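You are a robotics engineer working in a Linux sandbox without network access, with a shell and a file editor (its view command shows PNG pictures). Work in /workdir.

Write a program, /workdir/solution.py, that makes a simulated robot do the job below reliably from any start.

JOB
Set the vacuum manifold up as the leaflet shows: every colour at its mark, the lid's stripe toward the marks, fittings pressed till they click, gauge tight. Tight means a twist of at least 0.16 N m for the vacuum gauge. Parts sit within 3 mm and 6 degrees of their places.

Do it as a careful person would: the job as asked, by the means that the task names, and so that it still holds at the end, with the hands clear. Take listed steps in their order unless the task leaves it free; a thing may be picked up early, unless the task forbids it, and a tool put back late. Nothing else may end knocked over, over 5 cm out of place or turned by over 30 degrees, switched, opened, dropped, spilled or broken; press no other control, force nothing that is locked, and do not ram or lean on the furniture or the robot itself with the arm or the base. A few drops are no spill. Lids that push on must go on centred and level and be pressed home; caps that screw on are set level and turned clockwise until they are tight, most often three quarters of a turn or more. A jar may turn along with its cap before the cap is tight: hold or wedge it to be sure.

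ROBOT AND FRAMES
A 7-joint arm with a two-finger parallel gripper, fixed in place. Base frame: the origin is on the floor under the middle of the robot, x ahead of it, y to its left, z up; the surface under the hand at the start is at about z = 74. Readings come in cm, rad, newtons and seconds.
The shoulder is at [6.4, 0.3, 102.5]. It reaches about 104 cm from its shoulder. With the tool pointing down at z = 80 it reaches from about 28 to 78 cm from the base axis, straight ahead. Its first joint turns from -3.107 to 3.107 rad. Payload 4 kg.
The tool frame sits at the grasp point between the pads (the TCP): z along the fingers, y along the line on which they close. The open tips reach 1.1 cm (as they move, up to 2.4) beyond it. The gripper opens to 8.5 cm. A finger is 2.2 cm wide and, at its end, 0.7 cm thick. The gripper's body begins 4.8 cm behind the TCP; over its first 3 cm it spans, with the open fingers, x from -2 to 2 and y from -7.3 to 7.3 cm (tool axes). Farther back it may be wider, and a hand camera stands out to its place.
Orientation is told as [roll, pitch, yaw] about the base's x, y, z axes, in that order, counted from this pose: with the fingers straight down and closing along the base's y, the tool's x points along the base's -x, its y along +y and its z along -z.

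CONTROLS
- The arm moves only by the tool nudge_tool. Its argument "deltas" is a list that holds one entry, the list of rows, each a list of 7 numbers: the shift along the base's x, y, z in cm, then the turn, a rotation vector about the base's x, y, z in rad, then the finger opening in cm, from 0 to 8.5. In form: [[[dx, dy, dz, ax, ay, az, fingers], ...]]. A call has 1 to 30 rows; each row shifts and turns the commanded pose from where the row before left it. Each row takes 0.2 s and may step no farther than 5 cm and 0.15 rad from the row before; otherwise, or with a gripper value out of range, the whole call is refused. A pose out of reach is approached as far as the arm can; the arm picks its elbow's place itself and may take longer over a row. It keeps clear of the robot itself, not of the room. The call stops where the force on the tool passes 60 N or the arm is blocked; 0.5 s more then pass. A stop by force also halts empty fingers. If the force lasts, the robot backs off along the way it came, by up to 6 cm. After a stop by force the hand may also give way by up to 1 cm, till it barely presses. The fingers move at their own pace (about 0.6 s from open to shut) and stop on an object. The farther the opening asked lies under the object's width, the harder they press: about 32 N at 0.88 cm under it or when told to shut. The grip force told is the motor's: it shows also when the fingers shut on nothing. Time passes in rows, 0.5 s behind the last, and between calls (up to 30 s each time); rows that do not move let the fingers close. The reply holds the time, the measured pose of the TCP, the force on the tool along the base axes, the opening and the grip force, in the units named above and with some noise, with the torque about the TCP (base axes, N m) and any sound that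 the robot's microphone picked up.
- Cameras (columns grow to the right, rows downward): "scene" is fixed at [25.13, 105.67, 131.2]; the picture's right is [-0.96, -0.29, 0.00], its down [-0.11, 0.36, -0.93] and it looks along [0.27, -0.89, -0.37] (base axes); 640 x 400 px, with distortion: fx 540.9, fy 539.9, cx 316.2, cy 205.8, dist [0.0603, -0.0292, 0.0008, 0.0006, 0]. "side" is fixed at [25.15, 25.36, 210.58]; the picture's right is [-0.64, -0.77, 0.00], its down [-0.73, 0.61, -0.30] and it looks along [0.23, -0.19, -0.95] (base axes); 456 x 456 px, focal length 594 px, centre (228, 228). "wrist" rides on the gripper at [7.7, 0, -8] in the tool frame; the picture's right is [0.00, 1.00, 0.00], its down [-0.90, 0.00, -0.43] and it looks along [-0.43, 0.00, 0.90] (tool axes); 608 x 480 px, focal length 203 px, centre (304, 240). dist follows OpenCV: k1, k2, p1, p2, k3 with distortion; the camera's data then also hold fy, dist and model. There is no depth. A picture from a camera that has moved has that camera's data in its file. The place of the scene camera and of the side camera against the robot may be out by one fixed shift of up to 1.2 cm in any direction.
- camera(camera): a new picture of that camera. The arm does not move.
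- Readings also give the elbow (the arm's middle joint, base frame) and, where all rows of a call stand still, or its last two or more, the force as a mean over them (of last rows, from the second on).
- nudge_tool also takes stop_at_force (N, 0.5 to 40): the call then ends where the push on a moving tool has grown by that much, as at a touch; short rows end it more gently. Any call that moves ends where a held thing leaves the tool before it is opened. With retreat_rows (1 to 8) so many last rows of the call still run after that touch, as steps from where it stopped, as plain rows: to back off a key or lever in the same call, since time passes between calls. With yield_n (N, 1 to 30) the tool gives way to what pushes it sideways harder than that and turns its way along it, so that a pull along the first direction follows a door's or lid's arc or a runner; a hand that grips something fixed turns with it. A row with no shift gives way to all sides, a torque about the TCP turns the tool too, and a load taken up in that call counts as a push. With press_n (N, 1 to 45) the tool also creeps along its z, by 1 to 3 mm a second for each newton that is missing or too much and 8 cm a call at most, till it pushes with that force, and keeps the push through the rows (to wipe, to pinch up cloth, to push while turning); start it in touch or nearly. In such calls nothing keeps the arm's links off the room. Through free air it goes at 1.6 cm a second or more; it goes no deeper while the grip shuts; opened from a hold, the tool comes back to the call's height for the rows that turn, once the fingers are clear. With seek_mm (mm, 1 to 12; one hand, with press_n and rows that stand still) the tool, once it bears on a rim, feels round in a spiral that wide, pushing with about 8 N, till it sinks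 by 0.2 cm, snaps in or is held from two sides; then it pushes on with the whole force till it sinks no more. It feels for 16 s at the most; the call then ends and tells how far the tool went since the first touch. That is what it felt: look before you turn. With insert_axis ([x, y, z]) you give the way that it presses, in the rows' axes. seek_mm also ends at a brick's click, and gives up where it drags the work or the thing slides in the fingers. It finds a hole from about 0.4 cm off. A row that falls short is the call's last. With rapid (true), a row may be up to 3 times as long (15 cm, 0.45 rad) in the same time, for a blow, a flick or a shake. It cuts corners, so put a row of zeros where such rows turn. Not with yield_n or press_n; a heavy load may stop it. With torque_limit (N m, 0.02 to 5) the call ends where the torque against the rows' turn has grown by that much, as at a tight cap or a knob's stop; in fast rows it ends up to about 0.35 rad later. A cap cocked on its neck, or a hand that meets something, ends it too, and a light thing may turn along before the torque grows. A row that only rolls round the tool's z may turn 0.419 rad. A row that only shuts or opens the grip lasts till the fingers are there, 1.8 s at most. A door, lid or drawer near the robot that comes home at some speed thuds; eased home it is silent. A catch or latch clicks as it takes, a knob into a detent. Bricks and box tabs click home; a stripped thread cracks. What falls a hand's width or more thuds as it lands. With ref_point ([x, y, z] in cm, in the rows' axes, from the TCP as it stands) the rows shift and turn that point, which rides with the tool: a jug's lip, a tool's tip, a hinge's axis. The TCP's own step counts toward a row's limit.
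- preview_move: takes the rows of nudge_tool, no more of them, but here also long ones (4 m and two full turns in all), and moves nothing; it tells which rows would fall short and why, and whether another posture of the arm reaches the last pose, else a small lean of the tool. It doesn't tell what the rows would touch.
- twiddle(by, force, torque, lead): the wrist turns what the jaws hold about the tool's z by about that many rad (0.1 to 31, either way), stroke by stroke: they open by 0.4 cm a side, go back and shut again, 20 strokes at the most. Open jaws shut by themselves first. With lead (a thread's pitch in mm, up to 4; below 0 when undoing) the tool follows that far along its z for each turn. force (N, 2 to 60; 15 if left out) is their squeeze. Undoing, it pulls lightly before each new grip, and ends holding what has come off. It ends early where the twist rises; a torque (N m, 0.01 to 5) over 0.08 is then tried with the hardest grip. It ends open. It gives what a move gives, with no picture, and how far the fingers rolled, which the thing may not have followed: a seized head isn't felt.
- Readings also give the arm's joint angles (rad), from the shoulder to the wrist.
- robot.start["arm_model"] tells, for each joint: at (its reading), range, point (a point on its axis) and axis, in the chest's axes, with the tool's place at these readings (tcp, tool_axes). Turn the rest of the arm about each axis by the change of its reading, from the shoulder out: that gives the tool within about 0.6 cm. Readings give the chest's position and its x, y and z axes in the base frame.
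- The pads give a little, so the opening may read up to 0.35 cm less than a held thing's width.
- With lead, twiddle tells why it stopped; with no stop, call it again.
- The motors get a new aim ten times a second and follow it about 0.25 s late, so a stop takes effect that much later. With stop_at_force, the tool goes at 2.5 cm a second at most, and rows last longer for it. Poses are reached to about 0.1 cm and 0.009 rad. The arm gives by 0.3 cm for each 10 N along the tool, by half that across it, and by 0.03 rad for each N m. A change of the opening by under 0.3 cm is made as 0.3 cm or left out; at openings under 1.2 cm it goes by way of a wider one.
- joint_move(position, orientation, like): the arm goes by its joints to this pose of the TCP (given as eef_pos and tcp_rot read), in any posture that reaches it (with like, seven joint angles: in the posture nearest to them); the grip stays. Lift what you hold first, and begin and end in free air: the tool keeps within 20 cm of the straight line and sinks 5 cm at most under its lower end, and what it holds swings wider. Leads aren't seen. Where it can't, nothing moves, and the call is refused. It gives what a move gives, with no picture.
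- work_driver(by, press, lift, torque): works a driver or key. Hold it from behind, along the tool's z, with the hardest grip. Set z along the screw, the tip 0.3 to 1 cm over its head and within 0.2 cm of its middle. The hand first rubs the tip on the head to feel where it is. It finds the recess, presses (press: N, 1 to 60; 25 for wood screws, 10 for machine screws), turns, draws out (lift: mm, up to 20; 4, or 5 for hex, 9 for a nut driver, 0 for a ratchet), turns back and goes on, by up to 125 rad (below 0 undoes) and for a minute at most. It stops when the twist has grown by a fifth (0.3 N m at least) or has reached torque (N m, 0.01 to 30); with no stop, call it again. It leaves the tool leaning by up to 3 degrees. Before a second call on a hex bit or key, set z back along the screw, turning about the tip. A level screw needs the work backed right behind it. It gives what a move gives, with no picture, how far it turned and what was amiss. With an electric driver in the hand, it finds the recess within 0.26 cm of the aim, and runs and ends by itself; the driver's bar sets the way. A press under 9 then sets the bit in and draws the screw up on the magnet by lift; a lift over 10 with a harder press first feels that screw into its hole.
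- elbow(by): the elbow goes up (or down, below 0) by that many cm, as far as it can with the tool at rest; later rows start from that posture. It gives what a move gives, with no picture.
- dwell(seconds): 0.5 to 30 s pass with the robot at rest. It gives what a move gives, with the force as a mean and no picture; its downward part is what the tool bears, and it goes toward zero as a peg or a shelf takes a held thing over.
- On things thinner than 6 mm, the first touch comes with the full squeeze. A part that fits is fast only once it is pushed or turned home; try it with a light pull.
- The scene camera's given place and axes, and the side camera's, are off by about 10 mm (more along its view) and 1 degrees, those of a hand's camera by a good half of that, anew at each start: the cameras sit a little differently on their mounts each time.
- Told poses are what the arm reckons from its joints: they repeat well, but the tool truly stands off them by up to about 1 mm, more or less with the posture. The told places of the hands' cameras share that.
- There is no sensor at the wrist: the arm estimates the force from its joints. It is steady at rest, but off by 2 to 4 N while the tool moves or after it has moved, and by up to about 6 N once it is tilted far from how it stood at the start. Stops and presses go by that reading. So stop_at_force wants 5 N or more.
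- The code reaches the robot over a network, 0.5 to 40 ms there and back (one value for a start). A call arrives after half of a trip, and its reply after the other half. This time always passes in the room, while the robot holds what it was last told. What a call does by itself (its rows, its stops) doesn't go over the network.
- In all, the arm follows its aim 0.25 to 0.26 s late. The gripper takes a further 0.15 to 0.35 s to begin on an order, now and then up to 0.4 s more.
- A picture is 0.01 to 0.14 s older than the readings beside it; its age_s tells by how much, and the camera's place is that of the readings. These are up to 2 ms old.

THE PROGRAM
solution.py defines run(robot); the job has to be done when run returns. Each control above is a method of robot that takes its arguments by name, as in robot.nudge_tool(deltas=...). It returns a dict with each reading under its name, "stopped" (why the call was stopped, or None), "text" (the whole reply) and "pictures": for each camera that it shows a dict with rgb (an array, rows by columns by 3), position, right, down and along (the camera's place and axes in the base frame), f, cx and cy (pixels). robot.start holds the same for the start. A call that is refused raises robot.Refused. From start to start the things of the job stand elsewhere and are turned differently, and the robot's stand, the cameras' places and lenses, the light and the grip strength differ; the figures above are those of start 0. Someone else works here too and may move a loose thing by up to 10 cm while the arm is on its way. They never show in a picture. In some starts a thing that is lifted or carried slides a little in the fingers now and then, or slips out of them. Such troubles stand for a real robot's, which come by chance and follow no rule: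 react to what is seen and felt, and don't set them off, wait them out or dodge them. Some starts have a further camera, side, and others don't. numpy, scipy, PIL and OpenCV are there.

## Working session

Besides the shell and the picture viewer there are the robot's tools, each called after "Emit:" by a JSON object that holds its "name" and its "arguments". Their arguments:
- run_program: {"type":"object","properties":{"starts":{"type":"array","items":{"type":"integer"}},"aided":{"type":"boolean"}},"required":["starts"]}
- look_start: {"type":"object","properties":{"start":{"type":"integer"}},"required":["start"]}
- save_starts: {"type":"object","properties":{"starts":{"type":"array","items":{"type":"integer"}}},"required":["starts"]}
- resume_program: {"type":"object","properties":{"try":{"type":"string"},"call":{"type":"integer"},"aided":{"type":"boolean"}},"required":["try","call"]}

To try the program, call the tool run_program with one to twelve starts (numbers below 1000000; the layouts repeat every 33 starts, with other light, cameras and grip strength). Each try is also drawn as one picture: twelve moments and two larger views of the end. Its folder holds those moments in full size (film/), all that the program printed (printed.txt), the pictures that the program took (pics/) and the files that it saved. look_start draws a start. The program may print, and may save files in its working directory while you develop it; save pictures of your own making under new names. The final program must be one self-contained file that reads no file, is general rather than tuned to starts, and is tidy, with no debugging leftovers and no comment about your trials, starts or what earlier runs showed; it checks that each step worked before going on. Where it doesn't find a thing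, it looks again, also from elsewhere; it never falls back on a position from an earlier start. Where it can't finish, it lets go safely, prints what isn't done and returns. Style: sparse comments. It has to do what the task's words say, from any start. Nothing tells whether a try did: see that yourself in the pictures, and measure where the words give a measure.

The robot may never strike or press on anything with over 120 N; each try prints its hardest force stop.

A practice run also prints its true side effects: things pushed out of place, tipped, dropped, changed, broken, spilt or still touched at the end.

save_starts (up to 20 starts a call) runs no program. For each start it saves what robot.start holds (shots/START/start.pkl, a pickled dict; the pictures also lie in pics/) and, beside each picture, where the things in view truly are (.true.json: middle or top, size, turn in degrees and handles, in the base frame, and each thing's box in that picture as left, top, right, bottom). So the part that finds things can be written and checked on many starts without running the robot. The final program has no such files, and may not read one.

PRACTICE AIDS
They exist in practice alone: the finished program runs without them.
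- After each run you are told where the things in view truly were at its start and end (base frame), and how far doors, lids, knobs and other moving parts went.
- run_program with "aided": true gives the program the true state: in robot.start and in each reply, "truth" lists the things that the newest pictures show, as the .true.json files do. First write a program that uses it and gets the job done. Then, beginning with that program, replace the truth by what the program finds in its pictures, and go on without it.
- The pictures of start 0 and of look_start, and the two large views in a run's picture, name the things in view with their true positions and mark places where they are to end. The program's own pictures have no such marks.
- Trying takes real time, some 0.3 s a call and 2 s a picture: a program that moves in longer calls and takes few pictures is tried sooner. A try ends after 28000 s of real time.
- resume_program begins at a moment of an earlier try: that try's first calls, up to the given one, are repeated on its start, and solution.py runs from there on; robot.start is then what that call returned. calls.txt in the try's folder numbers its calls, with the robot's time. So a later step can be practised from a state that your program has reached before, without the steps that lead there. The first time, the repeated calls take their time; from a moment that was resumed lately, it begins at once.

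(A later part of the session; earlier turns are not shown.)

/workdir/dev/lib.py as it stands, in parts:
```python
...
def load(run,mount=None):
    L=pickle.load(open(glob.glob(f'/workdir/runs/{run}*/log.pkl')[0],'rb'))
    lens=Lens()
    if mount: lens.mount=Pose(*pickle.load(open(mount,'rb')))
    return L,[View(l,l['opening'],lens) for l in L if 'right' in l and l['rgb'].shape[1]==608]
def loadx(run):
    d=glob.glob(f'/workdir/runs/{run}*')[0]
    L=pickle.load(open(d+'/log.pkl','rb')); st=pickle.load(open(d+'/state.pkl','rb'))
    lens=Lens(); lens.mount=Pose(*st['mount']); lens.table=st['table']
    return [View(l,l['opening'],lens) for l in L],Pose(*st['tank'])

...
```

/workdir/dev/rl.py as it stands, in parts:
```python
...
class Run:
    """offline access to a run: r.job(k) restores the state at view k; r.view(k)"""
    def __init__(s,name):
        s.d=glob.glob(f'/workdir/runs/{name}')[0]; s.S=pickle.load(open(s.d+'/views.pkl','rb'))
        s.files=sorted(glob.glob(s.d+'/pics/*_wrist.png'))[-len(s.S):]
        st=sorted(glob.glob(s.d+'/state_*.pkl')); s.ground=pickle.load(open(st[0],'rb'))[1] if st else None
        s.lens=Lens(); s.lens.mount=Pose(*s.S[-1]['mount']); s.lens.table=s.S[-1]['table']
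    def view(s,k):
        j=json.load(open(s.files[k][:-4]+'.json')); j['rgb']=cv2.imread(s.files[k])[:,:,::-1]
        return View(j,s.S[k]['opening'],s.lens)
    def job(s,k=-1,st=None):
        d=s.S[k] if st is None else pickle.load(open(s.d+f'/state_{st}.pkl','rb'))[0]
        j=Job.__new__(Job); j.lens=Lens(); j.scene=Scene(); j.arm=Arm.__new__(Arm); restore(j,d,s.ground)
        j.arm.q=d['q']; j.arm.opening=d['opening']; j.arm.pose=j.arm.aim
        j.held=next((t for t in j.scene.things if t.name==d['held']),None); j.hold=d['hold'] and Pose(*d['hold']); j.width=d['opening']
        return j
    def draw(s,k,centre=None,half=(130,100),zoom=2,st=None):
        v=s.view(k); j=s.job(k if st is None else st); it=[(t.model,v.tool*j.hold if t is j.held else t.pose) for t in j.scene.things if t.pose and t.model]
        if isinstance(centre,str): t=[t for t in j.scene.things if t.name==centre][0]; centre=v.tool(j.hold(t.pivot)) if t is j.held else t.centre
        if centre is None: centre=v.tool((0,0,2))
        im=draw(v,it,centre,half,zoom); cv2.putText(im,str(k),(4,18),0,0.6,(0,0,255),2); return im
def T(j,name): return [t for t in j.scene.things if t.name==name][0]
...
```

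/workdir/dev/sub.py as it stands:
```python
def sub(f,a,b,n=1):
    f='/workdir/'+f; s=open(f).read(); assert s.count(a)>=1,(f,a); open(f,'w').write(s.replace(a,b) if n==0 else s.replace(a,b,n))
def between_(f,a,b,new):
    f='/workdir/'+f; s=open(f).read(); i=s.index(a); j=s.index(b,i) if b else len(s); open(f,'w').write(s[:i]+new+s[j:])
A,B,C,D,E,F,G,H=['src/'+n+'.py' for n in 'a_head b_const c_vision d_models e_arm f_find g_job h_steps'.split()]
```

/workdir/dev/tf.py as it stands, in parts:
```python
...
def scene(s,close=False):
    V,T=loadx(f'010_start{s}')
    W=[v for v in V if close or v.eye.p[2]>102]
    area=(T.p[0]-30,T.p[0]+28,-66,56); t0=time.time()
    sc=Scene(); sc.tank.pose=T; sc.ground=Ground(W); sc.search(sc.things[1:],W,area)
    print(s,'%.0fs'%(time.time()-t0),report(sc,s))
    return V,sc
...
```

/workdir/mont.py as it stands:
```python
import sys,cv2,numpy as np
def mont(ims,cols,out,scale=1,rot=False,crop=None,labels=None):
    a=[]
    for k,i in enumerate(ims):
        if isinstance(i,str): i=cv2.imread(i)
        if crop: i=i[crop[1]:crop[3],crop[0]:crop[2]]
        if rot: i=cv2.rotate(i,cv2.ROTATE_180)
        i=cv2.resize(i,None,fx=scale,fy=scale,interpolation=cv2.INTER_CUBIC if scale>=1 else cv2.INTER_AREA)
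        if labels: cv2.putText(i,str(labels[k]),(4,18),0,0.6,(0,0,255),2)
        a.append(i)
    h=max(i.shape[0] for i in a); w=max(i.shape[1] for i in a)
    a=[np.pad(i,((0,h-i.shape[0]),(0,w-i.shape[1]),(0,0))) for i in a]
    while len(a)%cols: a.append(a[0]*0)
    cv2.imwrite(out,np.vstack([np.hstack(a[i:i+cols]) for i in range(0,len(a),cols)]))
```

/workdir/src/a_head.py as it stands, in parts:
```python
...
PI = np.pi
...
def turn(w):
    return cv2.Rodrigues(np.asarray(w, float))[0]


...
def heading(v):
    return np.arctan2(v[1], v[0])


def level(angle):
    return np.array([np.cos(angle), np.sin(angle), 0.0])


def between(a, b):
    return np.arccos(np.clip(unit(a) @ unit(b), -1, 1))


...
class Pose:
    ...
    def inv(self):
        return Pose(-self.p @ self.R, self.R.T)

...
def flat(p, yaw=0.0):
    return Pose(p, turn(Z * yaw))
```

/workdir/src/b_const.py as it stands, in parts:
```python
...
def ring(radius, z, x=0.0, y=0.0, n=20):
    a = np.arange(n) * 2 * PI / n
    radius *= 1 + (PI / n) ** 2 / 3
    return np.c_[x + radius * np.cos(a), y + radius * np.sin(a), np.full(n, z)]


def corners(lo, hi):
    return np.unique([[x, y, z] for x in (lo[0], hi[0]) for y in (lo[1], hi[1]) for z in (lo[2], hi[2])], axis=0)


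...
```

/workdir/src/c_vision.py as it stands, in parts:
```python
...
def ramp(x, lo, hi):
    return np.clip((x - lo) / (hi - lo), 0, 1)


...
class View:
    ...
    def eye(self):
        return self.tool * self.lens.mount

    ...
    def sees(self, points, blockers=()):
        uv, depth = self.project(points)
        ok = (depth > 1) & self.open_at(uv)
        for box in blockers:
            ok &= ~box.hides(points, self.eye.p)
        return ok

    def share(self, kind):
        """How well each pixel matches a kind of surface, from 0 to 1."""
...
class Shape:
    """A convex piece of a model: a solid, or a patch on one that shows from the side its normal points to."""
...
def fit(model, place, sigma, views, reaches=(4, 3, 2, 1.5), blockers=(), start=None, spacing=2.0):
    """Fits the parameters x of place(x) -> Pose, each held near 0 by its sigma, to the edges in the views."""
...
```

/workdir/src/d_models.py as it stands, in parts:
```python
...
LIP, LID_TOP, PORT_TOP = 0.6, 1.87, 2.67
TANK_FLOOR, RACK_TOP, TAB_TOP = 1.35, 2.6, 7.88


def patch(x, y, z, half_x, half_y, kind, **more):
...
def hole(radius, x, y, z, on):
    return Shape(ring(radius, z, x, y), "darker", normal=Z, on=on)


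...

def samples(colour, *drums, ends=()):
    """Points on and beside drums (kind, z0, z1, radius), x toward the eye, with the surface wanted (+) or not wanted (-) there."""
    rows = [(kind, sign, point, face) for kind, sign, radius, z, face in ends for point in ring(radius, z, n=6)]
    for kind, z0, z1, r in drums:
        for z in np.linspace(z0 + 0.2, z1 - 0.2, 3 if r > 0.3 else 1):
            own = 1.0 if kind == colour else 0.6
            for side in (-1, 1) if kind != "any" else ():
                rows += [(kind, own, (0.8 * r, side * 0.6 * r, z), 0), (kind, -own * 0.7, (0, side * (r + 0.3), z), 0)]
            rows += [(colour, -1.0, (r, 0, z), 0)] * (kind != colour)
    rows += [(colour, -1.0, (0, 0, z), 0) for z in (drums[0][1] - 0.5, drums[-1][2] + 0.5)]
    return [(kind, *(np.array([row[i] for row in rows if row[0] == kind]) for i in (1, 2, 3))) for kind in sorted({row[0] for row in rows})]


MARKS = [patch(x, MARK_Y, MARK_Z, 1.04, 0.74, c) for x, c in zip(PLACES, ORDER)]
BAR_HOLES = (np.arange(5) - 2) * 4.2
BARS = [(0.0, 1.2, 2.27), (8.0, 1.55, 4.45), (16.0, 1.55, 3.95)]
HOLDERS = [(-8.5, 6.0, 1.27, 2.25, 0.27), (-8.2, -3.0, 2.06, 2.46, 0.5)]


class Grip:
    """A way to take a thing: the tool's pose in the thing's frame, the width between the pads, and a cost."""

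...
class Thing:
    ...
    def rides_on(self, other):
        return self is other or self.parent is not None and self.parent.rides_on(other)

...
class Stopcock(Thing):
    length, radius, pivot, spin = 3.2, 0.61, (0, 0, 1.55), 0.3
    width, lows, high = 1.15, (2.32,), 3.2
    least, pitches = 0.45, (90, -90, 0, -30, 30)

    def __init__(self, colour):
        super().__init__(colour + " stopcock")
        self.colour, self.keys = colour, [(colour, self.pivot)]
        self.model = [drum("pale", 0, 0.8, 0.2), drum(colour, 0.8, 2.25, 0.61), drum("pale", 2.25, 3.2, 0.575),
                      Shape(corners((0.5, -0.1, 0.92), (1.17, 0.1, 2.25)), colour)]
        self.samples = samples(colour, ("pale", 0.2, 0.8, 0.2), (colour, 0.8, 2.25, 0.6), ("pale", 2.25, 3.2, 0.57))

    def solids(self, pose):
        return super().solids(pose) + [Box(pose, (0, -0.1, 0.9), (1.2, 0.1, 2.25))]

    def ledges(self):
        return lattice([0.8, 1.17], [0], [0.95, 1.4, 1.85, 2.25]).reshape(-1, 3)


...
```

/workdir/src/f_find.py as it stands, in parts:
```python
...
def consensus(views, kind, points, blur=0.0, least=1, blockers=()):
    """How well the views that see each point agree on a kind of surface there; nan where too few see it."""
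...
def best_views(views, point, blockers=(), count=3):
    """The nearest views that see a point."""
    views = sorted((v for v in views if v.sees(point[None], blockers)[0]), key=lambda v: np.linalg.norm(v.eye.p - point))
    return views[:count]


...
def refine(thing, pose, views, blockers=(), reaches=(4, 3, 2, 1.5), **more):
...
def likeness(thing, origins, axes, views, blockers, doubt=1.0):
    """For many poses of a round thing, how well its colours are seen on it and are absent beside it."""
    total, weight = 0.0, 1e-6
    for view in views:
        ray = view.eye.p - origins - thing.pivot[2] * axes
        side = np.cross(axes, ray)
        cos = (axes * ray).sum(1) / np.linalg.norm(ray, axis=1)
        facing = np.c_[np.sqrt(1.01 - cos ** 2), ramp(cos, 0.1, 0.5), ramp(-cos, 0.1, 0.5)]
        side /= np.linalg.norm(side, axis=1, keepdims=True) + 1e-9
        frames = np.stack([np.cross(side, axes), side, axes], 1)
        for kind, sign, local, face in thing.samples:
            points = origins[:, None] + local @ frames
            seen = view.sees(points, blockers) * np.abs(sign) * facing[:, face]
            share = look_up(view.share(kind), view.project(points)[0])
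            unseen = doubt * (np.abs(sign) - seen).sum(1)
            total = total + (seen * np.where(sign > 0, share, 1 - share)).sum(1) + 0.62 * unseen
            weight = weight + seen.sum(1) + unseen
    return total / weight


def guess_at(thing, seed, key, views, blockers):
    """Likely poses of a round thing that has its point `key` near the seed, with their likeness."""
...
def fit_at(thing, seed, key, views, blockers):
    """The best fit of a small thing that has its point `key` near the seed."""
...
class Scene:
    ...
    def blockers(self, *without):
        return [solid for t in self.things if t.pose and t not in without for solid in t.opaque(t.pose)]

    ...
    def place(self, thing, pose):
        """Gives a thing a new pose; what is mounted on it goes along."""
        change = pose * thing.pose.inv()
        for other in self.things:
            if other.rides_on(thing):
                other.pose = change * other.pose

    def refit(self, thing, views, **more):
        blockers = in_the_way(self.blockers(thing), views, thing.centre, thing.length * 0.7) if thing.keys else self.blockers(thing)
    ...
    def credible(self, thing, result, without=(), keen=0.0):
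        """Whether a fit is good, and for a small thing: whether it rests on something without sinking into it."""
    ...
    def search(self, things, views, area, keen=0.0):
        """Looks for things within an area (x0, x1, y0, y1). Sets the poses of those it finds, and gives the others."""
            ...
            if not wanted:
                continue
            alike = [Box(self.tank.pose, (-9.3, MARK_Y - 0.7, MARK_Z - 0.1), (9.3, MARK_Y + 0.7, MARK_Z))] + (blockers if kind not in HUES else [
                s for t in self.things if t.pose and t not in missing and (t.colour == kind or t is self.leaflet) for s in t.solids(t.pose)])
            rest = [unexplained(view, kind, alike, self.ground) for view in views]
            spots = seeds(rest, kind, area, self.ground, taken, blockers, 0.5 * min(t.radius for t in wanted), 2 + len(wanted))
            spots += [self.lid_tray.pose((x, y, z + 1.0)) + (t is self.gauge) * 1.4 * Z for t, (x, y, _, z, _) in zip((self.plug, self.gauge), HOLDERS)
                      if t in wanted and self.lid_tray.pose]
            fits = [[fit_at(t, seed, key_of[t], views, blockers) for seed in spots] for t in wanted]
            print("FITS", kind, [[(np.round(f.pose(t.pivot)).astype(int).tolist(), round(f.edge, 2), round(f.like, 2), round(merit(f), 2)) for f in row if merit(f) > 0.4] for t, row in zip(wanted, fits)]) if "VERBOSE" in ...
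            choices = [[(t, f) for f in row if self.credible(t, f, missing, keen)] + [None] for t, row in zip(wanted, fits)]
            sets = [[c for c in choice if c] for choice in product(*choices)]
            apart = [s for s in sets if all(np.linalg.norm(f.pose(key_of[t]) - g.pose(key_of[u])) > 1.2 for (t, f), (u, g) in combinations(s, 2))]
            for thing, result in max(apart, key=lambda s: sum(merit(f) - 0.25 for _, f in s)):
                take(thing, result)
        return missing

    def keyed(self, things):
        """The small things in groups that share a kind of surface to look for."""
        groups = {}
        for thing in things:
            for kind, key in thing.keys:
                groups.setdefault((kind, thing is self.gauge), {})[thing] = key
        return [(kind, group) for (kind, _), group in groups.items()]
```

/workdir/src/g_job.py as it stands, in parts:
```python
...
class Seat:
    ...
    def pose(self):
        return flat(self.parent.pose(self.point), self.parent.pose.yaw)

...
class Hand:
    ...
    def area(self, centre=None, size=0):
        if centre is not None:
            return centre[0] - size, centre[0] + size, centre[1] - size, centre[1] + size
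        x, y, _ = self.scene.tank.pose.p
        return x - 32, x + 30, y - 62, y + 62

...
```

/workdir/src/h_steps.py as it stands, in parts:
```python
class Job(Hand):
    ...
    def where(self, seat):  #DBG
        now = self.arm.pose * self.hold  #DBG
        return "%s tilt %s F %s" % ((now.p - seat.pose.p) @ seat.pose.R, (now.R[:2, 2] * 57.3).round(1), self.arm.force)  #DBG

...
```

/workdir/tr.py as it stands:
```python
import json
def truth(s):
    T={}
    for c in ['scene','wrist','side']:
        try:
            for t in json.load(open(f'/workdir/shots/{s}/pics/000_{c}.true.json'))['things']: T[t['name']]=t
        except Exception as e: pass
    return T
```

View /workdir/v/a.png

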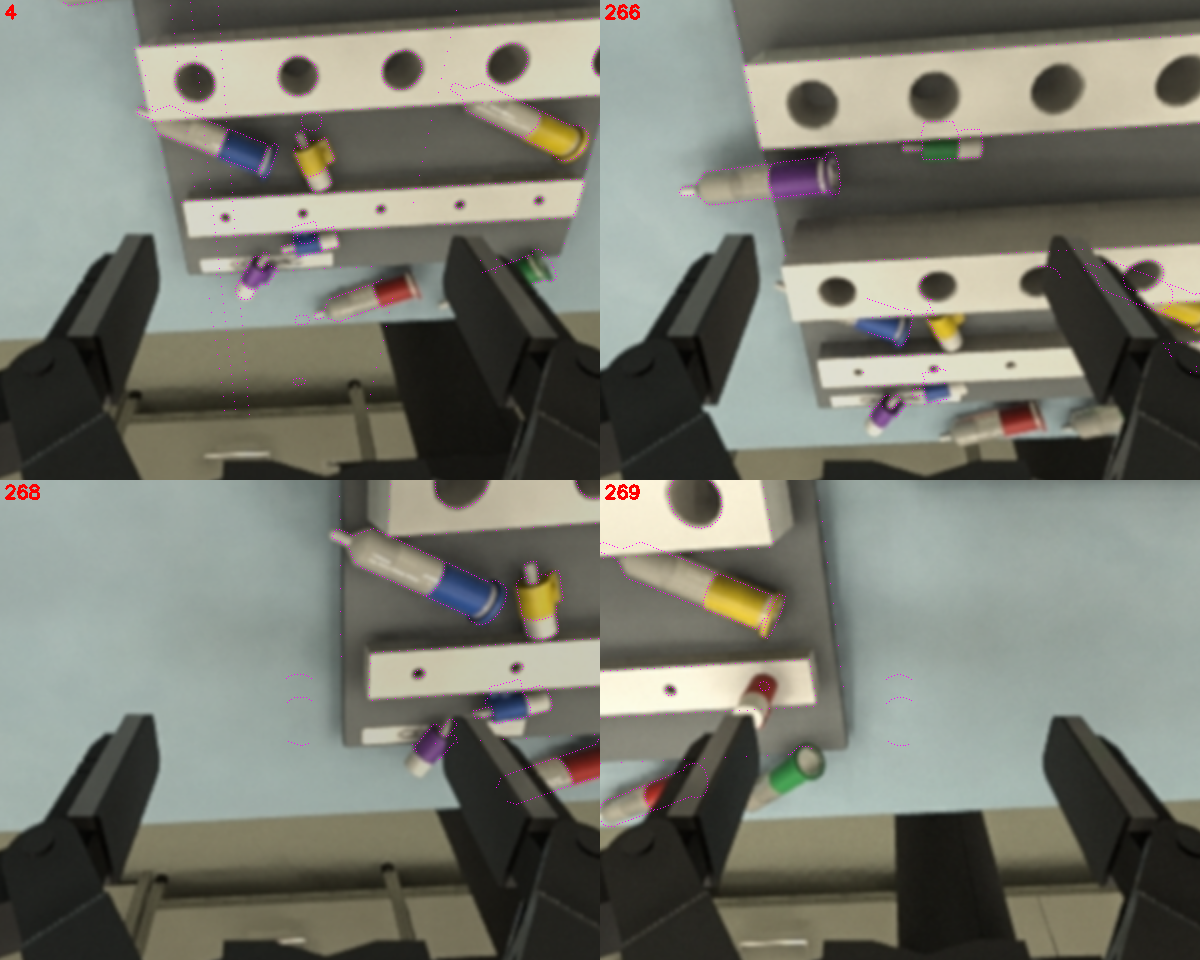

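```bash
cd /workdir/runs/022_start1; ls pics | grep -c png; ls pics | grep png | sed -n '1,6p;$p' | tr '\n' ' '; ls pics | grep png | tail -5; python3 -c "
import pickle; print(len(pickle.load(open('views.pkl','rb'))))"; ls; du -sh ../ ; df -h /workdir | tail -1
```

```text
357
1001_wrist.png 1003_wrist.png 1005_wrist.png 1007_wrist.png 1009_wrist.png 1011_wrist.png 999_wrist.png 991_wrist.png
993_wrist.png
995_wrist.png
997_wrist.png
999_wrist.png
356
calls.txt
film
film.png
log.txt
pics
printed.txt
replies.txt
solution.py
state_1103.pkl
state_383.pkl
views.pkl
613M	../
/dev/vda        252G  2.2G   80G   3% /
```

```bash
cd /workdir/dev; sed -i "s|s.files=sorted(glob.glob(s.d+'/pics/\*_wrist.png'))|s.files=sorted(glob.glob(s.d+'/pics/*_wrist.png'),key=lambda f:int(os.path.basename(f).split('_')[0]))|" rl.py; python3 - <<'E'
from rl import *
r=Run('022_start1')
mont([r.draw(k,None,(150,120),2) for k in (4,266,268,269)],2,'/workdir/v/a.png')
E
```

```text
(no output)
```

View /workdir/v/a.png

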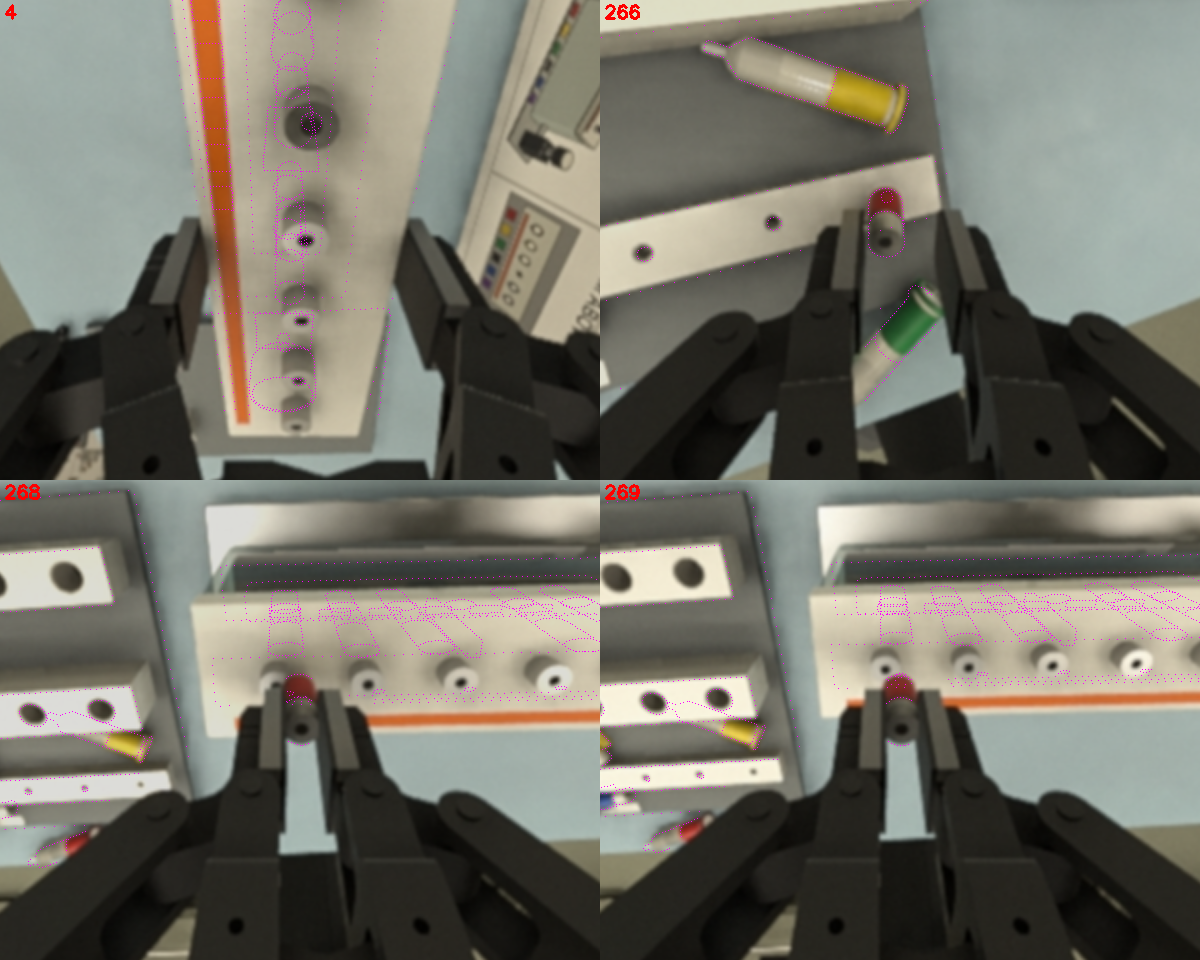

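```bash
cd /workdir/dev; python3 - <<'E'
from rl import *
r=Run('022_start1')
last=None
for k,d in enumerate(r.S):
    p=d['things']['tank'][0]; l=d['things']['lid'][0]
    if k in (0,8,20,40,80,160,260,268): print(k,p[0],np.degrees(heading(p[1][:,0])),l[0],l[1][:,2])
j=r.job(266); t=T(j,'red stopcock'); vs=[r.view(k) for k in (264,265,266)]
up=j.scene.parts_tray.pose*Pose((0,8.4,1.5))
for y in BAR_HOLES:
    q=j.scene.parts_tray.pose*Pose((0,y,1.5))
    if np.linalg.norm(q.p-t.pose.p)<2:
        best=max((refine(t,q*flat((0,0,0),a),vs[:2]) for a in np.arange(0,6.2,0.5)),key=merit); print(q.p,best.pose.p,best.pose.R[:,2],best.score,best.edge,best.like,np.degrees(best.pose.yaw))
f=refine(t,t.pose,vs[:2]); print(f.pose.p,f.pose.R[:,2],f.score,f.edge,f.like)
mont([draw(v,[(t.model,p)],t.centre,35,5) for p in (t.pose,best.pose) for v in vs],3,'/workdir/v/a.png')
E
```

```text
0 [68.96 -7.22 74.  ] -92.6134877414993 [ 64.08 -41.34  75.03] [-0.01  0.01  1.  ]
8 [68.96 -7.22 74.  ] -92.6134877414993 [68.91 -7.32 83.61] [ 0.03 -0.    1.  ]
20 [68.96 -7.22 74.  ] -92.6134877414993 [68.91 -7.32 83.61] [ 0.03 -0.    1.  ]
40 [68.91 -7.25 74.  ] -92.48178576527101 [68.86 -7.34 83.61] [ 0.03 -0.    1.  ]
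80 [68.88 -7.23 74.  ] -92.50070688832857 [68.83 -7.32 83.61] [ 0.03 -0.    1.  ]
160 [68.9  -7.25 74.  ] -92.55196243930581 [68.85 -7.34 83.61] [ 0.03 -0.    1.  ]
260 [68.86 -7.3  74.  ] -92.86487900077313 [68.83 -7.39 83.77] [ 0.02 -0.    1.02]
268 [68.88 -7.26 74.  ] -92.93456892409594 [68.86 -7.36 83.95] [ 0.01 -0.    1.03]
[55.7  12.   75.48] [55.31 12.34 75.59] [ 0.15 -0.14  0.98] 0.01377001179700264 0.07681207084100017 0.6008639869747651 -14.940821426576056
[55.81 11.92 75.85] [-0.29  0.31  0.91] 0.632940270951209 0.5626139474514745 0.8492200663390413
```

View /workdir/v/a.png

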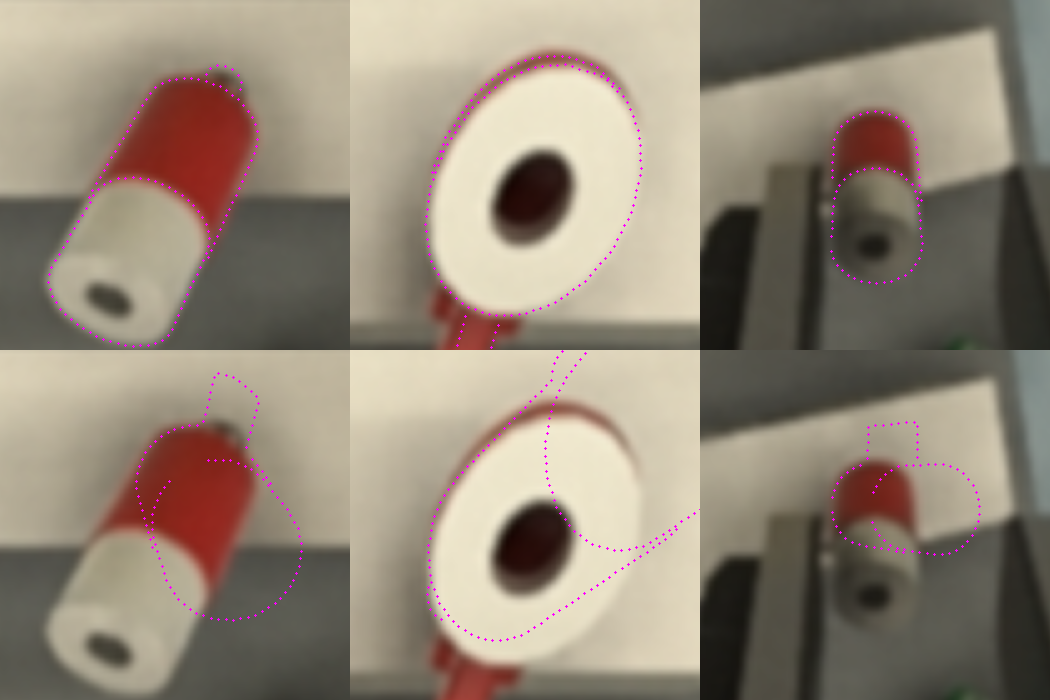

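```bash
cd /workdir/dev; cat > /tmp/e2.py <<'E'
from sub import *
sub(F,'''        change = pose * thing.pose.inv()
        for other in self.things:
            if other.rides_on(thing):
                other.pose = change * other.pose
''','''        for other in self.things:
            if other.rides_on(thing) and other is not thing:
                other.pose = pose * (thing.pose.inv() * other.pose)
        thing.pose = pose
''')
sub(D,"least, pitches = 0.45, (90, -90, 0, -30, 30)","least, pitches = 0.45, (90, -90, 0, -30, 30, 62)")
sub(D,"Shape(corners((0.5, -0.1, 0.92), (1.17, 0.1, 2.25)), colour)]","Shape(corners((0.5, -0.1, 0.92), (1.17, 0.1, 2.25)), colour), hole(0.23, 0, 0, 3.2, on=2)]")
sub(F,'''            fits = [[fit_at(t, seed''','''            spots += [p for p in self.bar_spots(wanted) if np.nan_to_num(consensus(rest, kind, p[None], 0.3))[0] > 0.08
                      and all(np.linalg.norm(p - spot) > 0.7 for spot in spots)]
            fits = [[fit_at(t, seed''')
sub(F,'''    def keyed(self, things):''','''    def bar_spots(self, things):
        """Where the colour of these things would be if they stood in the holes of their bars."""
        bars = [(BARS[0][0], 3.1)] * any(t in self.stopcocks for t in things) + [(BARS[1][0], 7.0)] * any(t in self.columns for t in things)
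        return [self.parts_tray.pose((x, y, z)) for x, z in bars for y in BAR_HOLES if self.parts_tray.pose]

    def keyed(self, things):''')
E
PYTHONPATH=. python3 /tmp/e2.py; python3 - <<'E'
from rl import *
import time
r=Run('022_start1'); lib.VERBOSE=1
print([ (k,d['rounds']) for k,d in enumerate(r.S[:70]) if d['rounds']!=r.S[k-1]['rounds']])
for ks in (range(8,22),range(22,36),range(36,50),range(13,18),range(50,64)):
    j=r.job(8); t=T(j,'red stopcock'); vs=[r.view(k) for k in ks]; t0=time.time()
    print(j.scene.search([t],vs,j.area(),keen=0.14), t.pose and t.pose.p, t.merit, time.time()-t0)
E
```

```text
[(0, 1), (8, 2), (22, 3), (36, 4), (50, 5), (64, 6)]
FITS red [[]]
[<lib.Stopcock object at 0x7fa48a81d010>] None 0.0 1.146843671798706
FITS red [[]]
[<lib.Stopcock object at 0x7fa48afd79b0>] None 0.0 1.0315394401550293
FITS red [[]]
[<lib.Stopcock object at 0x7fa48aa66d50>] None 0.0 0.9141061305999756
FITS red [[]]
[] [54.95 12.76 75.69] 0.3368028297781941 0.627791166305542
FITS red [[]]
[<lib.Stopcock object at 0x7fa48a775630>] None 0.0 1.0198445320129395
```

```bash
cd /workdir/dev; python3 - <<'E'
from rl import *
r=Run('022_start1'); 
j=r.job(8); t=T(j,'red stopcock'); true=Pose(*r.S[266]['things']['red stopcock'][0]); c=true(t.pivot)
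vs=[r.view(k) for k in range(8,22)]; bl=j.scene.blockers(t)
bv=best_views(vs,c,bl,6)
for v in bv: 
    f=refine(t,true,[v]); print(vs.index(v),np.linalg.norm(v.eye.p-c).round(1),np.degrees(between(v.eye.p-c,true.R[:,2])).round(),f.score,f.edge,f.like,f.count)
f=refine(t,true,bv[:3]); print(f.score,f.edge,f.like,f.count)
for s,p in guess_at(t,c,t.pivot,bv[:4],bl): print(s,p(t.pivot)-c,p.R[:,2])
print(likeness(t,true.p[None],true.R[None,:,2],bv[:4],bl))
mont([draw(v,[(t.model,true)],c,22,5) for v in bv],6,'/workdir/v/a.png')
E
```

```text
5 15.0 10.0 0.0 0.2543856935642906 0.4491267662383732 60
7 15.2 36.0 0.14750973337541973 0.06347993063831925 0.7199700823172203 98
13 18.2 63.0 0.0 0.17434821724247704 0.5840050901371729 29
1 23.9 34.0 0.2585576326455052 0.22314025593459202 0.7048587902336878 49
12 28.0 52.0 0.14360267892549008 0.21251332167402465 0.6339630722029427 82
0.06321400360269189 0.1295401950327877 0.6107966765656359 188
0.7343427746282076 [ 0.11 -0.53 -0.7 ] [-0.16  0.96 -0.24]
0.7183082923645897 [ 0.39 -0.57 -0.81] [ 0.33 -0.93 -0.16]
0.710241066497343 [-0.33  0.   -0.57] [ 0.19  0.94 -0.3 ]
[0.63]
```

View /workdir/v/a.png

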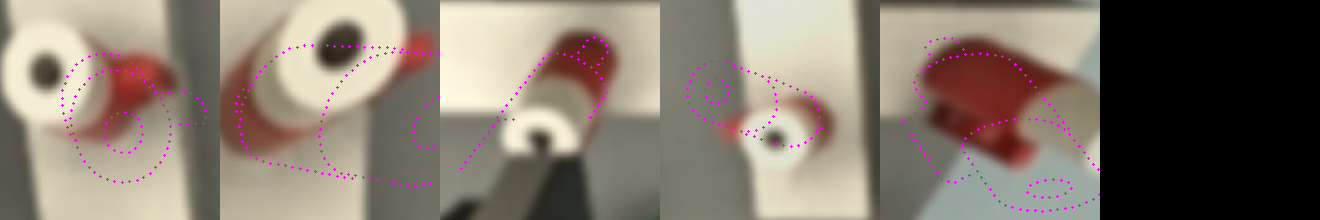

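```bash
cd /workdir/dev; python3 - <<'E'
from rl import *
r=Run('022_start1'); 
j=r.job(8); t=T(j,'red stopcock'); hole_=j.scene.parts_tray.pose((0,8.4,2.27)); print(hole_)
ims=[]
for k in list(range(8,266)):
    v=r.view(k) if k in (13,15,27,29,41,43,55,57,69,71,83,85,251,253,264,265) else None
    if v is None or not v.sees((hole_+1.2*Z)[None])[0] or np.linalg.norm(v.eye.p-hole_)>19: continue
    best=None
    for tilt in (0,.25,.45):
      for az in np.arange(0,6.2,.8 if tilt else 7):
        for roll in np.arange(0,6.2,1.05):
            p=Pose(hole_,turn(level(az)*tilt)@turn(Z*roll))*Pose((0,0,-0.55))
            f=fit(t.model,lambda x:p*Pose((0,0,.55))*Pose(x[:3],turn(x[3:]))*Pose((0,0,-.55)),[.05,.05,.15,.3,.3,.3],[v],(5,3,2,1.5))
            if best is None or f.score>best.score: best=f
    print(k,round(best.score,2),best.pose.p,best.pose.R[:,2],round(np.degrees(best.pose.yaw)))
    ims.append(draw(v,[(t.model,best.pose)],hole_+1.4*Z,30,3))
mont(ims,7,'/workdir/v/a.png')
E
```

```text
[55.77 28.87 76.26]
27 0.13 [55.89 28.97 75.73] [-0.21 -0.18  0.96] 121
29 0.14 [55.72 28.69 75.73] [0.11 0.33 0.94] 121
55 0.12 [55.81 28.7  75.74] [-0.07  0.32  0.95] 58
57 0.14 [55.71 28.69 75.73] [0.13 0.32 0.94] 120
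83 0.17 [55.89 28.97 75.73] [-0.22 -0.18  0.96] -119
85 0.12 [55.72 28.67 75.73] [0.09 0.35 0.93] 121
```

View /workdir/v/a.png

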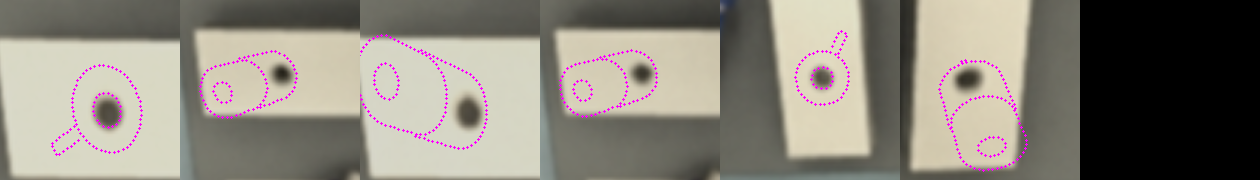

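```bash
cd /workdir/dev; cat > /tmp/t1.py <<'E'
from rl import *
r=Run('022_start1'); 
j=r.job(8); t=T(j,'red stopcock'); hole_=j.scene.parts_tray.pose((0,-8.4,2.27)); print(hole_)
ims=[]
for k in (13,15,27,29,41,43,55,57,125,127,251,253,264,265):
    v=r.view(k)
    if not v.sees((hole_+1.2*Z)[None])[0] or np.linalg.norm(v.eye.p-hole_)>21: continue
    best=None
    for tilt in (0,.25,.45):
      for az in np.arange(0,6.2,.8 if tilt else 7):
        for roll in np.arange(0,6.2,1.05):
            p=Pose(hole_,turn(level(az)*tilt)@turn(Z*roll))*Pose((0,0,-0.55))
            f=fit(t.model,lambda x:p*Pose((0,0,.55))*Pose(x[:3],turn(x[3:]))*Pose((0,0,-.55)),[.05,.05,.15,.3,.3,.3],[v],(5,3,2,1.5))
            if best is None or f.score>best.score: best=f
    print(k,round(best.score,2),best.pose.p,best.pose.R[:,2],round(np.degrees(best.pose.yaw)))
    ims.append(draw(v,[(t.model,best.pose)],hole_+1.4*Z,30,3))
mont(ims,7,'/workdir/v/a.png')
E
PYTHONPATH=. python3 /tmp/t1.py
```

```text
Traceback (most recent call last):
  File "/tmp/t1.py", line 1, in <module>
    from rl import *
  File "/workdir/dev/rl.py", line 1, in <module>
    from lib import *
  File "/workdir/dev/lib.py", line 5, in <module>
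    exec(compile(open(_f).read(),_f,'exec'),globals())
    ~~~~^^^^^^^^^^^^^^^^^^^^^^^^^^^^^^^^^^^^^^^^^^^^^^
  File "/workdir/src/a_head.py", line 6, in <module>
    import cv2
ModuleNotFoundError: No module named 'cv2'
```

View /workdir/v/a.png

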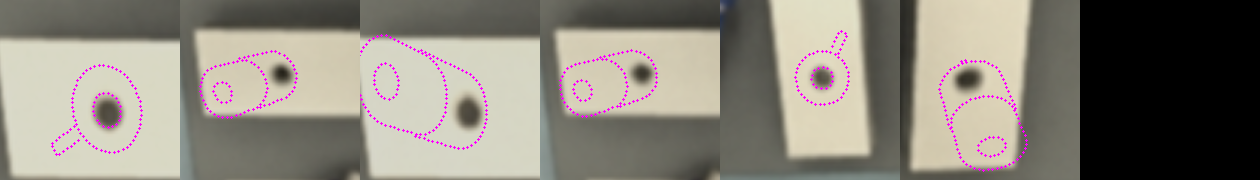

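```bash
cd /workdir/dev; python3 - < /tmp/t1.py
```

```text
[55.72 12.07 76.26]
13 0.54 [55.72 12.06 75.7 ] [0.   0.02 1.  ] 180
15 0.48 [55.72 12.06 75.64] [0.03 0.01 1.  ] 180
41 0.44 [55.72 12.07 75.72] [-0.02 -0.03  1.  ] -179
43 0.51 [55.72 12.08 75.68] [ 0.02 -0.01  1.  ] -180
125 0.57 [55.73 12.06 75.72] [-0.  0.  1.] -180
127 0.45 [55.71 12.06 75.65] [0.04 0.02 1.  ] 179
264 0.73 [55.84 11.9  75.84] [-0.31  0.33  0.89] -177
265 0.49 [55.89 11.88 75.74] [-0.31  0.3   0.9 ] 175
```

View /workdir/v/a.png

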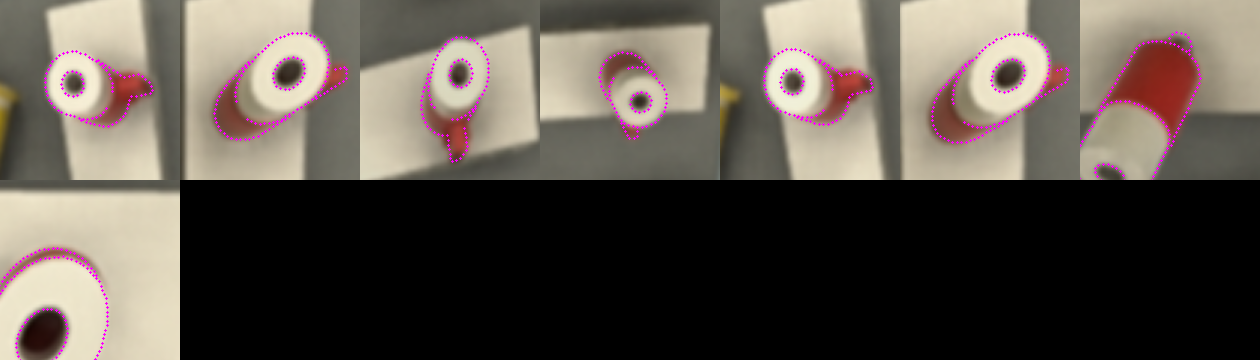

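```bash
cd /workdir/dev; cat tf.py; nproc; (time python3 tf.py f 0 2 12 15 22 25 28 31) 2>&1 | cut -c1-330 | tail -22
```

```text
from lib import *
from tr import truth
import time
NAMES={'rack':'collection rack','lid':'manifold lid','plug':'blanking plug'}
def terr(th,tr):
    n=NAMES.get(th.name,th.name.replace(' tube',' collection tube').replace(' column',' filter column'))
    if n not in tr or th.pose is None: return None
    c=th.pose({Rack:(0,0,3.93),Lid:(0,0,1.33),Stopcock:(.29,0,1.6)}.get(type(th),(0,0,th.length/2))); return np.linalg.norm(c-tr[n]['centre'])
def short(th): return th.name.split()[0][:3]+(th.name.split()[-1][:3].title() if ' ' in th.name else '')
def report(sc,s):
    tr=truth(s%33); line=[]
    for th in sc.things[2:]:
        e=terr(th,tr)
        if th.pose is None: line.append(short(th)+' NONE')
        elif e is not None and e>.3: line.append('%s %.2f e%.2f!'%(short(th),th.merit,e))
        elif th.merit<.45: line.append('%s %.2f'%(short(th),th.merit))
    return ' | '.join(line)
def scene(s,close=False):
    V,T=loadx(f'010_start{s}')
    W=[v for v in V if close or v.eye.p[2]>102]
    area=(T.p[0]-30,T.p[0]+28,-66,56); t0=time.time()
    sc=Scene(); sc.tank.pose=T; sc.ground=Ground(W); sc.search(sc.things[1:],W,area)
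    print(s,'%.0fs'%(time.time()-t0),report(sc,s))
    return V,sc
if __name__=='__main__':
    import lib
    if os.environ.get('V'): lib.VERBOSE=1
    ims=[]
    for s in sys.argv[2:]:
        V,sc=scene(int(s),sys.argv[1]=='c'); items=[(o.model,o.pose) for o in sc.things if o.model and o.pose]
        ims+=[draw(V[-9],items,sc.parts_tray.pose([6,0,1]),(128,110),3),draw(V[-3],items,sc.lid_tray.pose([0,0,1]),(192,165),2)]
    mont(ims[:4],2,'../v/a.png')
2
0 12s lid 0.78 e0.41!
2 13s lid 0.87 e5.73! | rac 0.75 e10.52! | redTub 1.00 e6.93! | yelTub 1.00 e6.94! | greTub 1.00 e6.94! | bluTub 0.96 e6.93! | purTub 0.98 e6.94! | redCol 0.78 e5.99! | yelCol 0.75 e7.84! | greCol 0.67 e26.24! | redSto NONE | yelSto 0.68 e11.10! | greSto 0.73 e13.88! | bluSto 0.69 e8.96! | plu 0.57 e12.29!
12 13s gau NONE | greCol 0.45 e0.84! | redSto NONE | bluSto 0.54 e0.33! | plu NONE
15 13s lid 0.60 e1.08! | gau NONE | redCol 0.76 e0.40! | greSto NONE | plu 0.62 e0.50!
22 12s lidTra 0.41 | lid NONE | greCol NONE | plu NONE
25 14s redSto NONE
28 16s bluTub 0.34 | greSto 0.61 e0.31!
31 14s plu NONE

real	1m50.979s
user	2m1.926s
sys	0m0.844s
```

```bash
cd /workdir/dev; sed -i "s|d=glob.glob(f'/workdir/runs/{run}\*')\[0\]|d=f'/workdir/runs/{run}'|" lib.py; (python3 tf.py c 0 2 12 15 > /tmp/c1.txt & python3 tf.py c 22 25 28 31 > /tmp/c2.txt; wait); cat /tmp/c1.txt /tmp/c2.txt | cut -c1-300
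cat > /tmp/e3.py <<'E'
from sub import *
between_(D,"def samples(","MARKS =",'''def samples(colour, *drums, ends=()):
    """Points on and beside drums (kind, z0, z1, radius), x toward the eye, with the surface that is wanted (+) or not wanted (-) there.
    Each has a weight for every angle between the axis and the eye."""
    rows = [(kind, sign, point, face) for kind, sign, radius, z, face in ends for point in ring(radius, z, n=6)]
    for kind, z0, z1, r in drums:
        for z in np.linspace(z0 + 0.2, z1 - 0.2, 3 if r > 0.3 else 1):
            own = 1.0 if kind == colour else 0.6
            for side in (-1, 1) if kind != "any" else ():
                rows += [(kind, own, (0.8 * r, side * 0.6 * r, z), 0), (kind, -own * 0.7, (0, side * (r + 0.3), z), 0)]
            rows += [(colour, -1.0, (r, 0, z), 0)] * (kind != colour)
    rows += [(colour, -1.0, (0, 0, z), 0) for z in (drums[0][1] - 0.5, drums[-1][2] + 0.5)]
    kinds, signs, points, faces = (np.array(column) for column in zip(*rows))
    sin, cos = np.sin(SIGHT_ANGLES), np.cos(SIGHT_ANGLES)
    weights = np.c_[np.hypot(sin, 0.1), ramp(cos, 0.1, 0.5), ramp(-cos, 0.1, 0.5)][:, faces] * np.abs(signs)
    x, y, z = np.moveaxis(points + np.arange(0.15, 8, 0.1)[:, None, None, None] * np.c_[sin, 0 * sin, cos][:, None], -1, 0)
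    for _, z0, z1, r in drums:
        weights *= ~((z > z0) & (z < z1) & (np.hypot(x, y) < 0.97 * r)).any(0)
    return [(kind, signs[kinds == kind] > 0, points[kinds == kind], weights[:, kinds == kind]) for kind in np.unique(kinds)]


''')
sub(D,"TANK_FLOOR, RACK_TOP, TAB_TOP = 1.35, 2.6, 7.88\n","TANK_FLOOR, RACK_TOP, TAB_TOP = 1.35, 2.6, 7.88\nSIGHT_ANGLES = np.linspace(0, PI, 37)\n")
sub(D,'''("pale", 2.25, 3.2, 0.57))''','''("pale", 2.25, 3.2, 0.57),
                               ends=[("pale", 0.25, 0.42, 3.2, 1), ("pale", -0.15, 0.03, 3.2, 1)])''')
sub(F,'''        cos = (axes * ray).sum(1) / np.linalg.norm(ray, axis=1)
        facing = np.c_[np.sqrt(1.01 - cos ** 2), ramp(cos, 0.1, 0.5), ramp(-cos, 0.1, 0.5)]
''','''        angle = np.round(np.arctan2(np.linalg.norm(side, axis=1), (axes * ray).sum(1)) / SIGHT_ANGLES[1]).astype(int)
''')
sub(F,"for kind, sign, local, face in thing.samples:","for kind, wanted, local, weights in thing.samples:")
sub(F,"seen = view.sees(points, blockers) * np.abs(sign) * facing[:, face]","seen = view.sees(points, blockers) * weights[angle]")
sub(F,"unseen = doubt * (np.abs(sign) - seen).sum(1)","unseen = doubt * (weights.max(0) - seen).sum(1)")
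sub(F,"np.where(sign > 0, share, 1 - share)","np.where(wanted, share, 1 - share)")
E
python3 - < /tmp/e3.py; echo; (python3 tf.py c 0 2 12 15 > /tmp/c1.txt & python3 tf.py c 22 25 28 31 > /tmp/c2.txt; wait); cat /tmp/c1.txt /tmp/c2.txt | cut -c1-300
python3 - <<'E'
from rl import *
import time
r=Run('022_start1'); lib.VERBOSE=1
for ks in (range(8,22),range(22,36),range(36,50),range(13,18),range(50,64)):
    j=r.job(8); t=T(j,'red stopcock'); vs=[r.view(k) for k in ks]; t0=time.time()
    print(j.scene.search([t],vs,j.area(),keen=0.14), t.pose and t.pose.p, t.merit, time.time()-t0)
E
```

```text
0 22s 
2 24s redTub 1.00 e0.35! | yelTub 1.00 e0.35! | greTub 0.85 e0.34! | bluTub 0.50 e0.37! | purTub 1.00 e0.34! | redCol 0.80 e0.31! | yelCol NONE | greCol 0.58 e0.38! | yelSto 0.71 e0.34! | plu NONE
12 28s gau NONE
15 19s lid 0.59 e0.37! | greSto NONE
22 20s lid NONE | greCol NONE | bluSto 0.63 e0.56!
25 24s redCol 0.70 e0.34! | redSto NONE | purSto NONE
28 27s greTub 0.45 | bluTub 0.29 e14.79! | purCol NONE
31 26s 

0 26s 
2 24s redTub 1.00 e0.35! | yelTub 1.00 e0.35! | greTub 0.85 e0.34! | bluTub 0.50 e0.37! | purTub 1.00 e0.34! | redCol 0.80 e0.31! | yelCol NONE | yelSto 0.68 e0.34! | plu NONE
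12 28s 
15 21s lid 0.59 e0.37! | greSto NONE
22 28s lid NONE | greCol NONE | bluSto 0.61 e0.56!
25 31s redSto NONE | purSto NONE
28 27s greTub 0.45 | bluTub 0.29 e14.79! | purCol NONE
31 23s 
FITS red [[]]
[<lib.Stopcock object at 0x7f08ed02d010>] None 0.0 1.0597856044769287
FITS red [[]]
[<lib.Stopcock object at 0x7f08ed9d7ad0>] None 0.0 1.0472888946533203
FITS red [[]]
[<lib.Stopcock object at 0x7f08ed486f30>] None 0.0 0.9837968349456787
FITS red [[]]
[] [54.95 12.76 75.69] 0.3166044125353991 0.6387479305267334
FITS red [[]]
[<lib.Stopcock object at 0x7f08ed18d590>] None 0.0 0.9912359714508057
```

```bash
cd /workdir/dev; cat > /tmp/t2.py <<'E'
from rl import *
r=Run('022_start1'); 
j=r.job(8); t=T(j,'red stopcock'); true=flat((55.72,12.06,75.69),PI); c=true(t.pivot)
vs=[r.view(k) for k in range(8,22)]; bl=j.scene.blockers(t)
bv=best_views(vs,c,bl,6)
for v in bv: 
    f=refine(t,true,[v]); print(vs.index(v),np.linalg.norm(v.eye.p-c).round(1),np.degrees(between(v.eye.p-c,true.R[:,2])).round(),'%.2f %.2f %.2f'%(f.score,f.edge,f.like),f.count)
f=refine(t,true,bv[:3],bl); print(f.score,f.edge,f.like,f.count)
for s,p in guess_at(t,c,t.pivot,bv[:4],bl): print(s,p(t.pivot)-c,p.R[:,2])
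print(likeness(t,true.p[None],true.R[None,:,2],bv[:4],bl))
print(consensus(vs,'red',np.array(j.scene.bar_spots([t])),0.3))
f=fit_at(t,c,t.pivot,vs,bl); print(f.pose.p,f.pose.R[:,2],f.score,f.count, j.scene.credible(t,f))
ims=[draw(v,[(t.model,true)],c,22,5) for v in bv]
for kind in ('red','pale'):
  for v in bv:
    w=copy(v); w.rgb=np.dstack([v.share(kind)]*3); ims.append(draw(w,[(t.model,true)],c,22,5))
mont(ims,len(bv),'/workdir/v/a.png')
E
python3 - < /tmp/t2.py
```

```text
7 15.1 19.0 0.62 0.52 0.86 97
5 15.1 18.0 0.65 0.56 0.87 70
13 18.0 37.0 0.68 0.60 0.87 35
1 23.9 16.0 0.48 0.52 0.76 45
12 28.2 59.0 0.70 0.63 0.87 89
0.6293168142824773 0.5263336215130593 0.8633574462905308 202
0.727407719653059 [ 0.05 -0.26 -0.74] [-0.51  0.78 -0.35]
0.7237427064942604 [ 0.12 -0.04 -0.96] [0.41 0.91 0.09]
0.7144201012187997 [-0.08 -0.09 -0.99] [ 0.65 -0.76  0.1 ]
[0.7]
[0.34 0.   0.   0.   0.  ]
[56.55 10.62 77.15] [-0.46  0.71 -0.53] 0.25114089299171066 147 False
```

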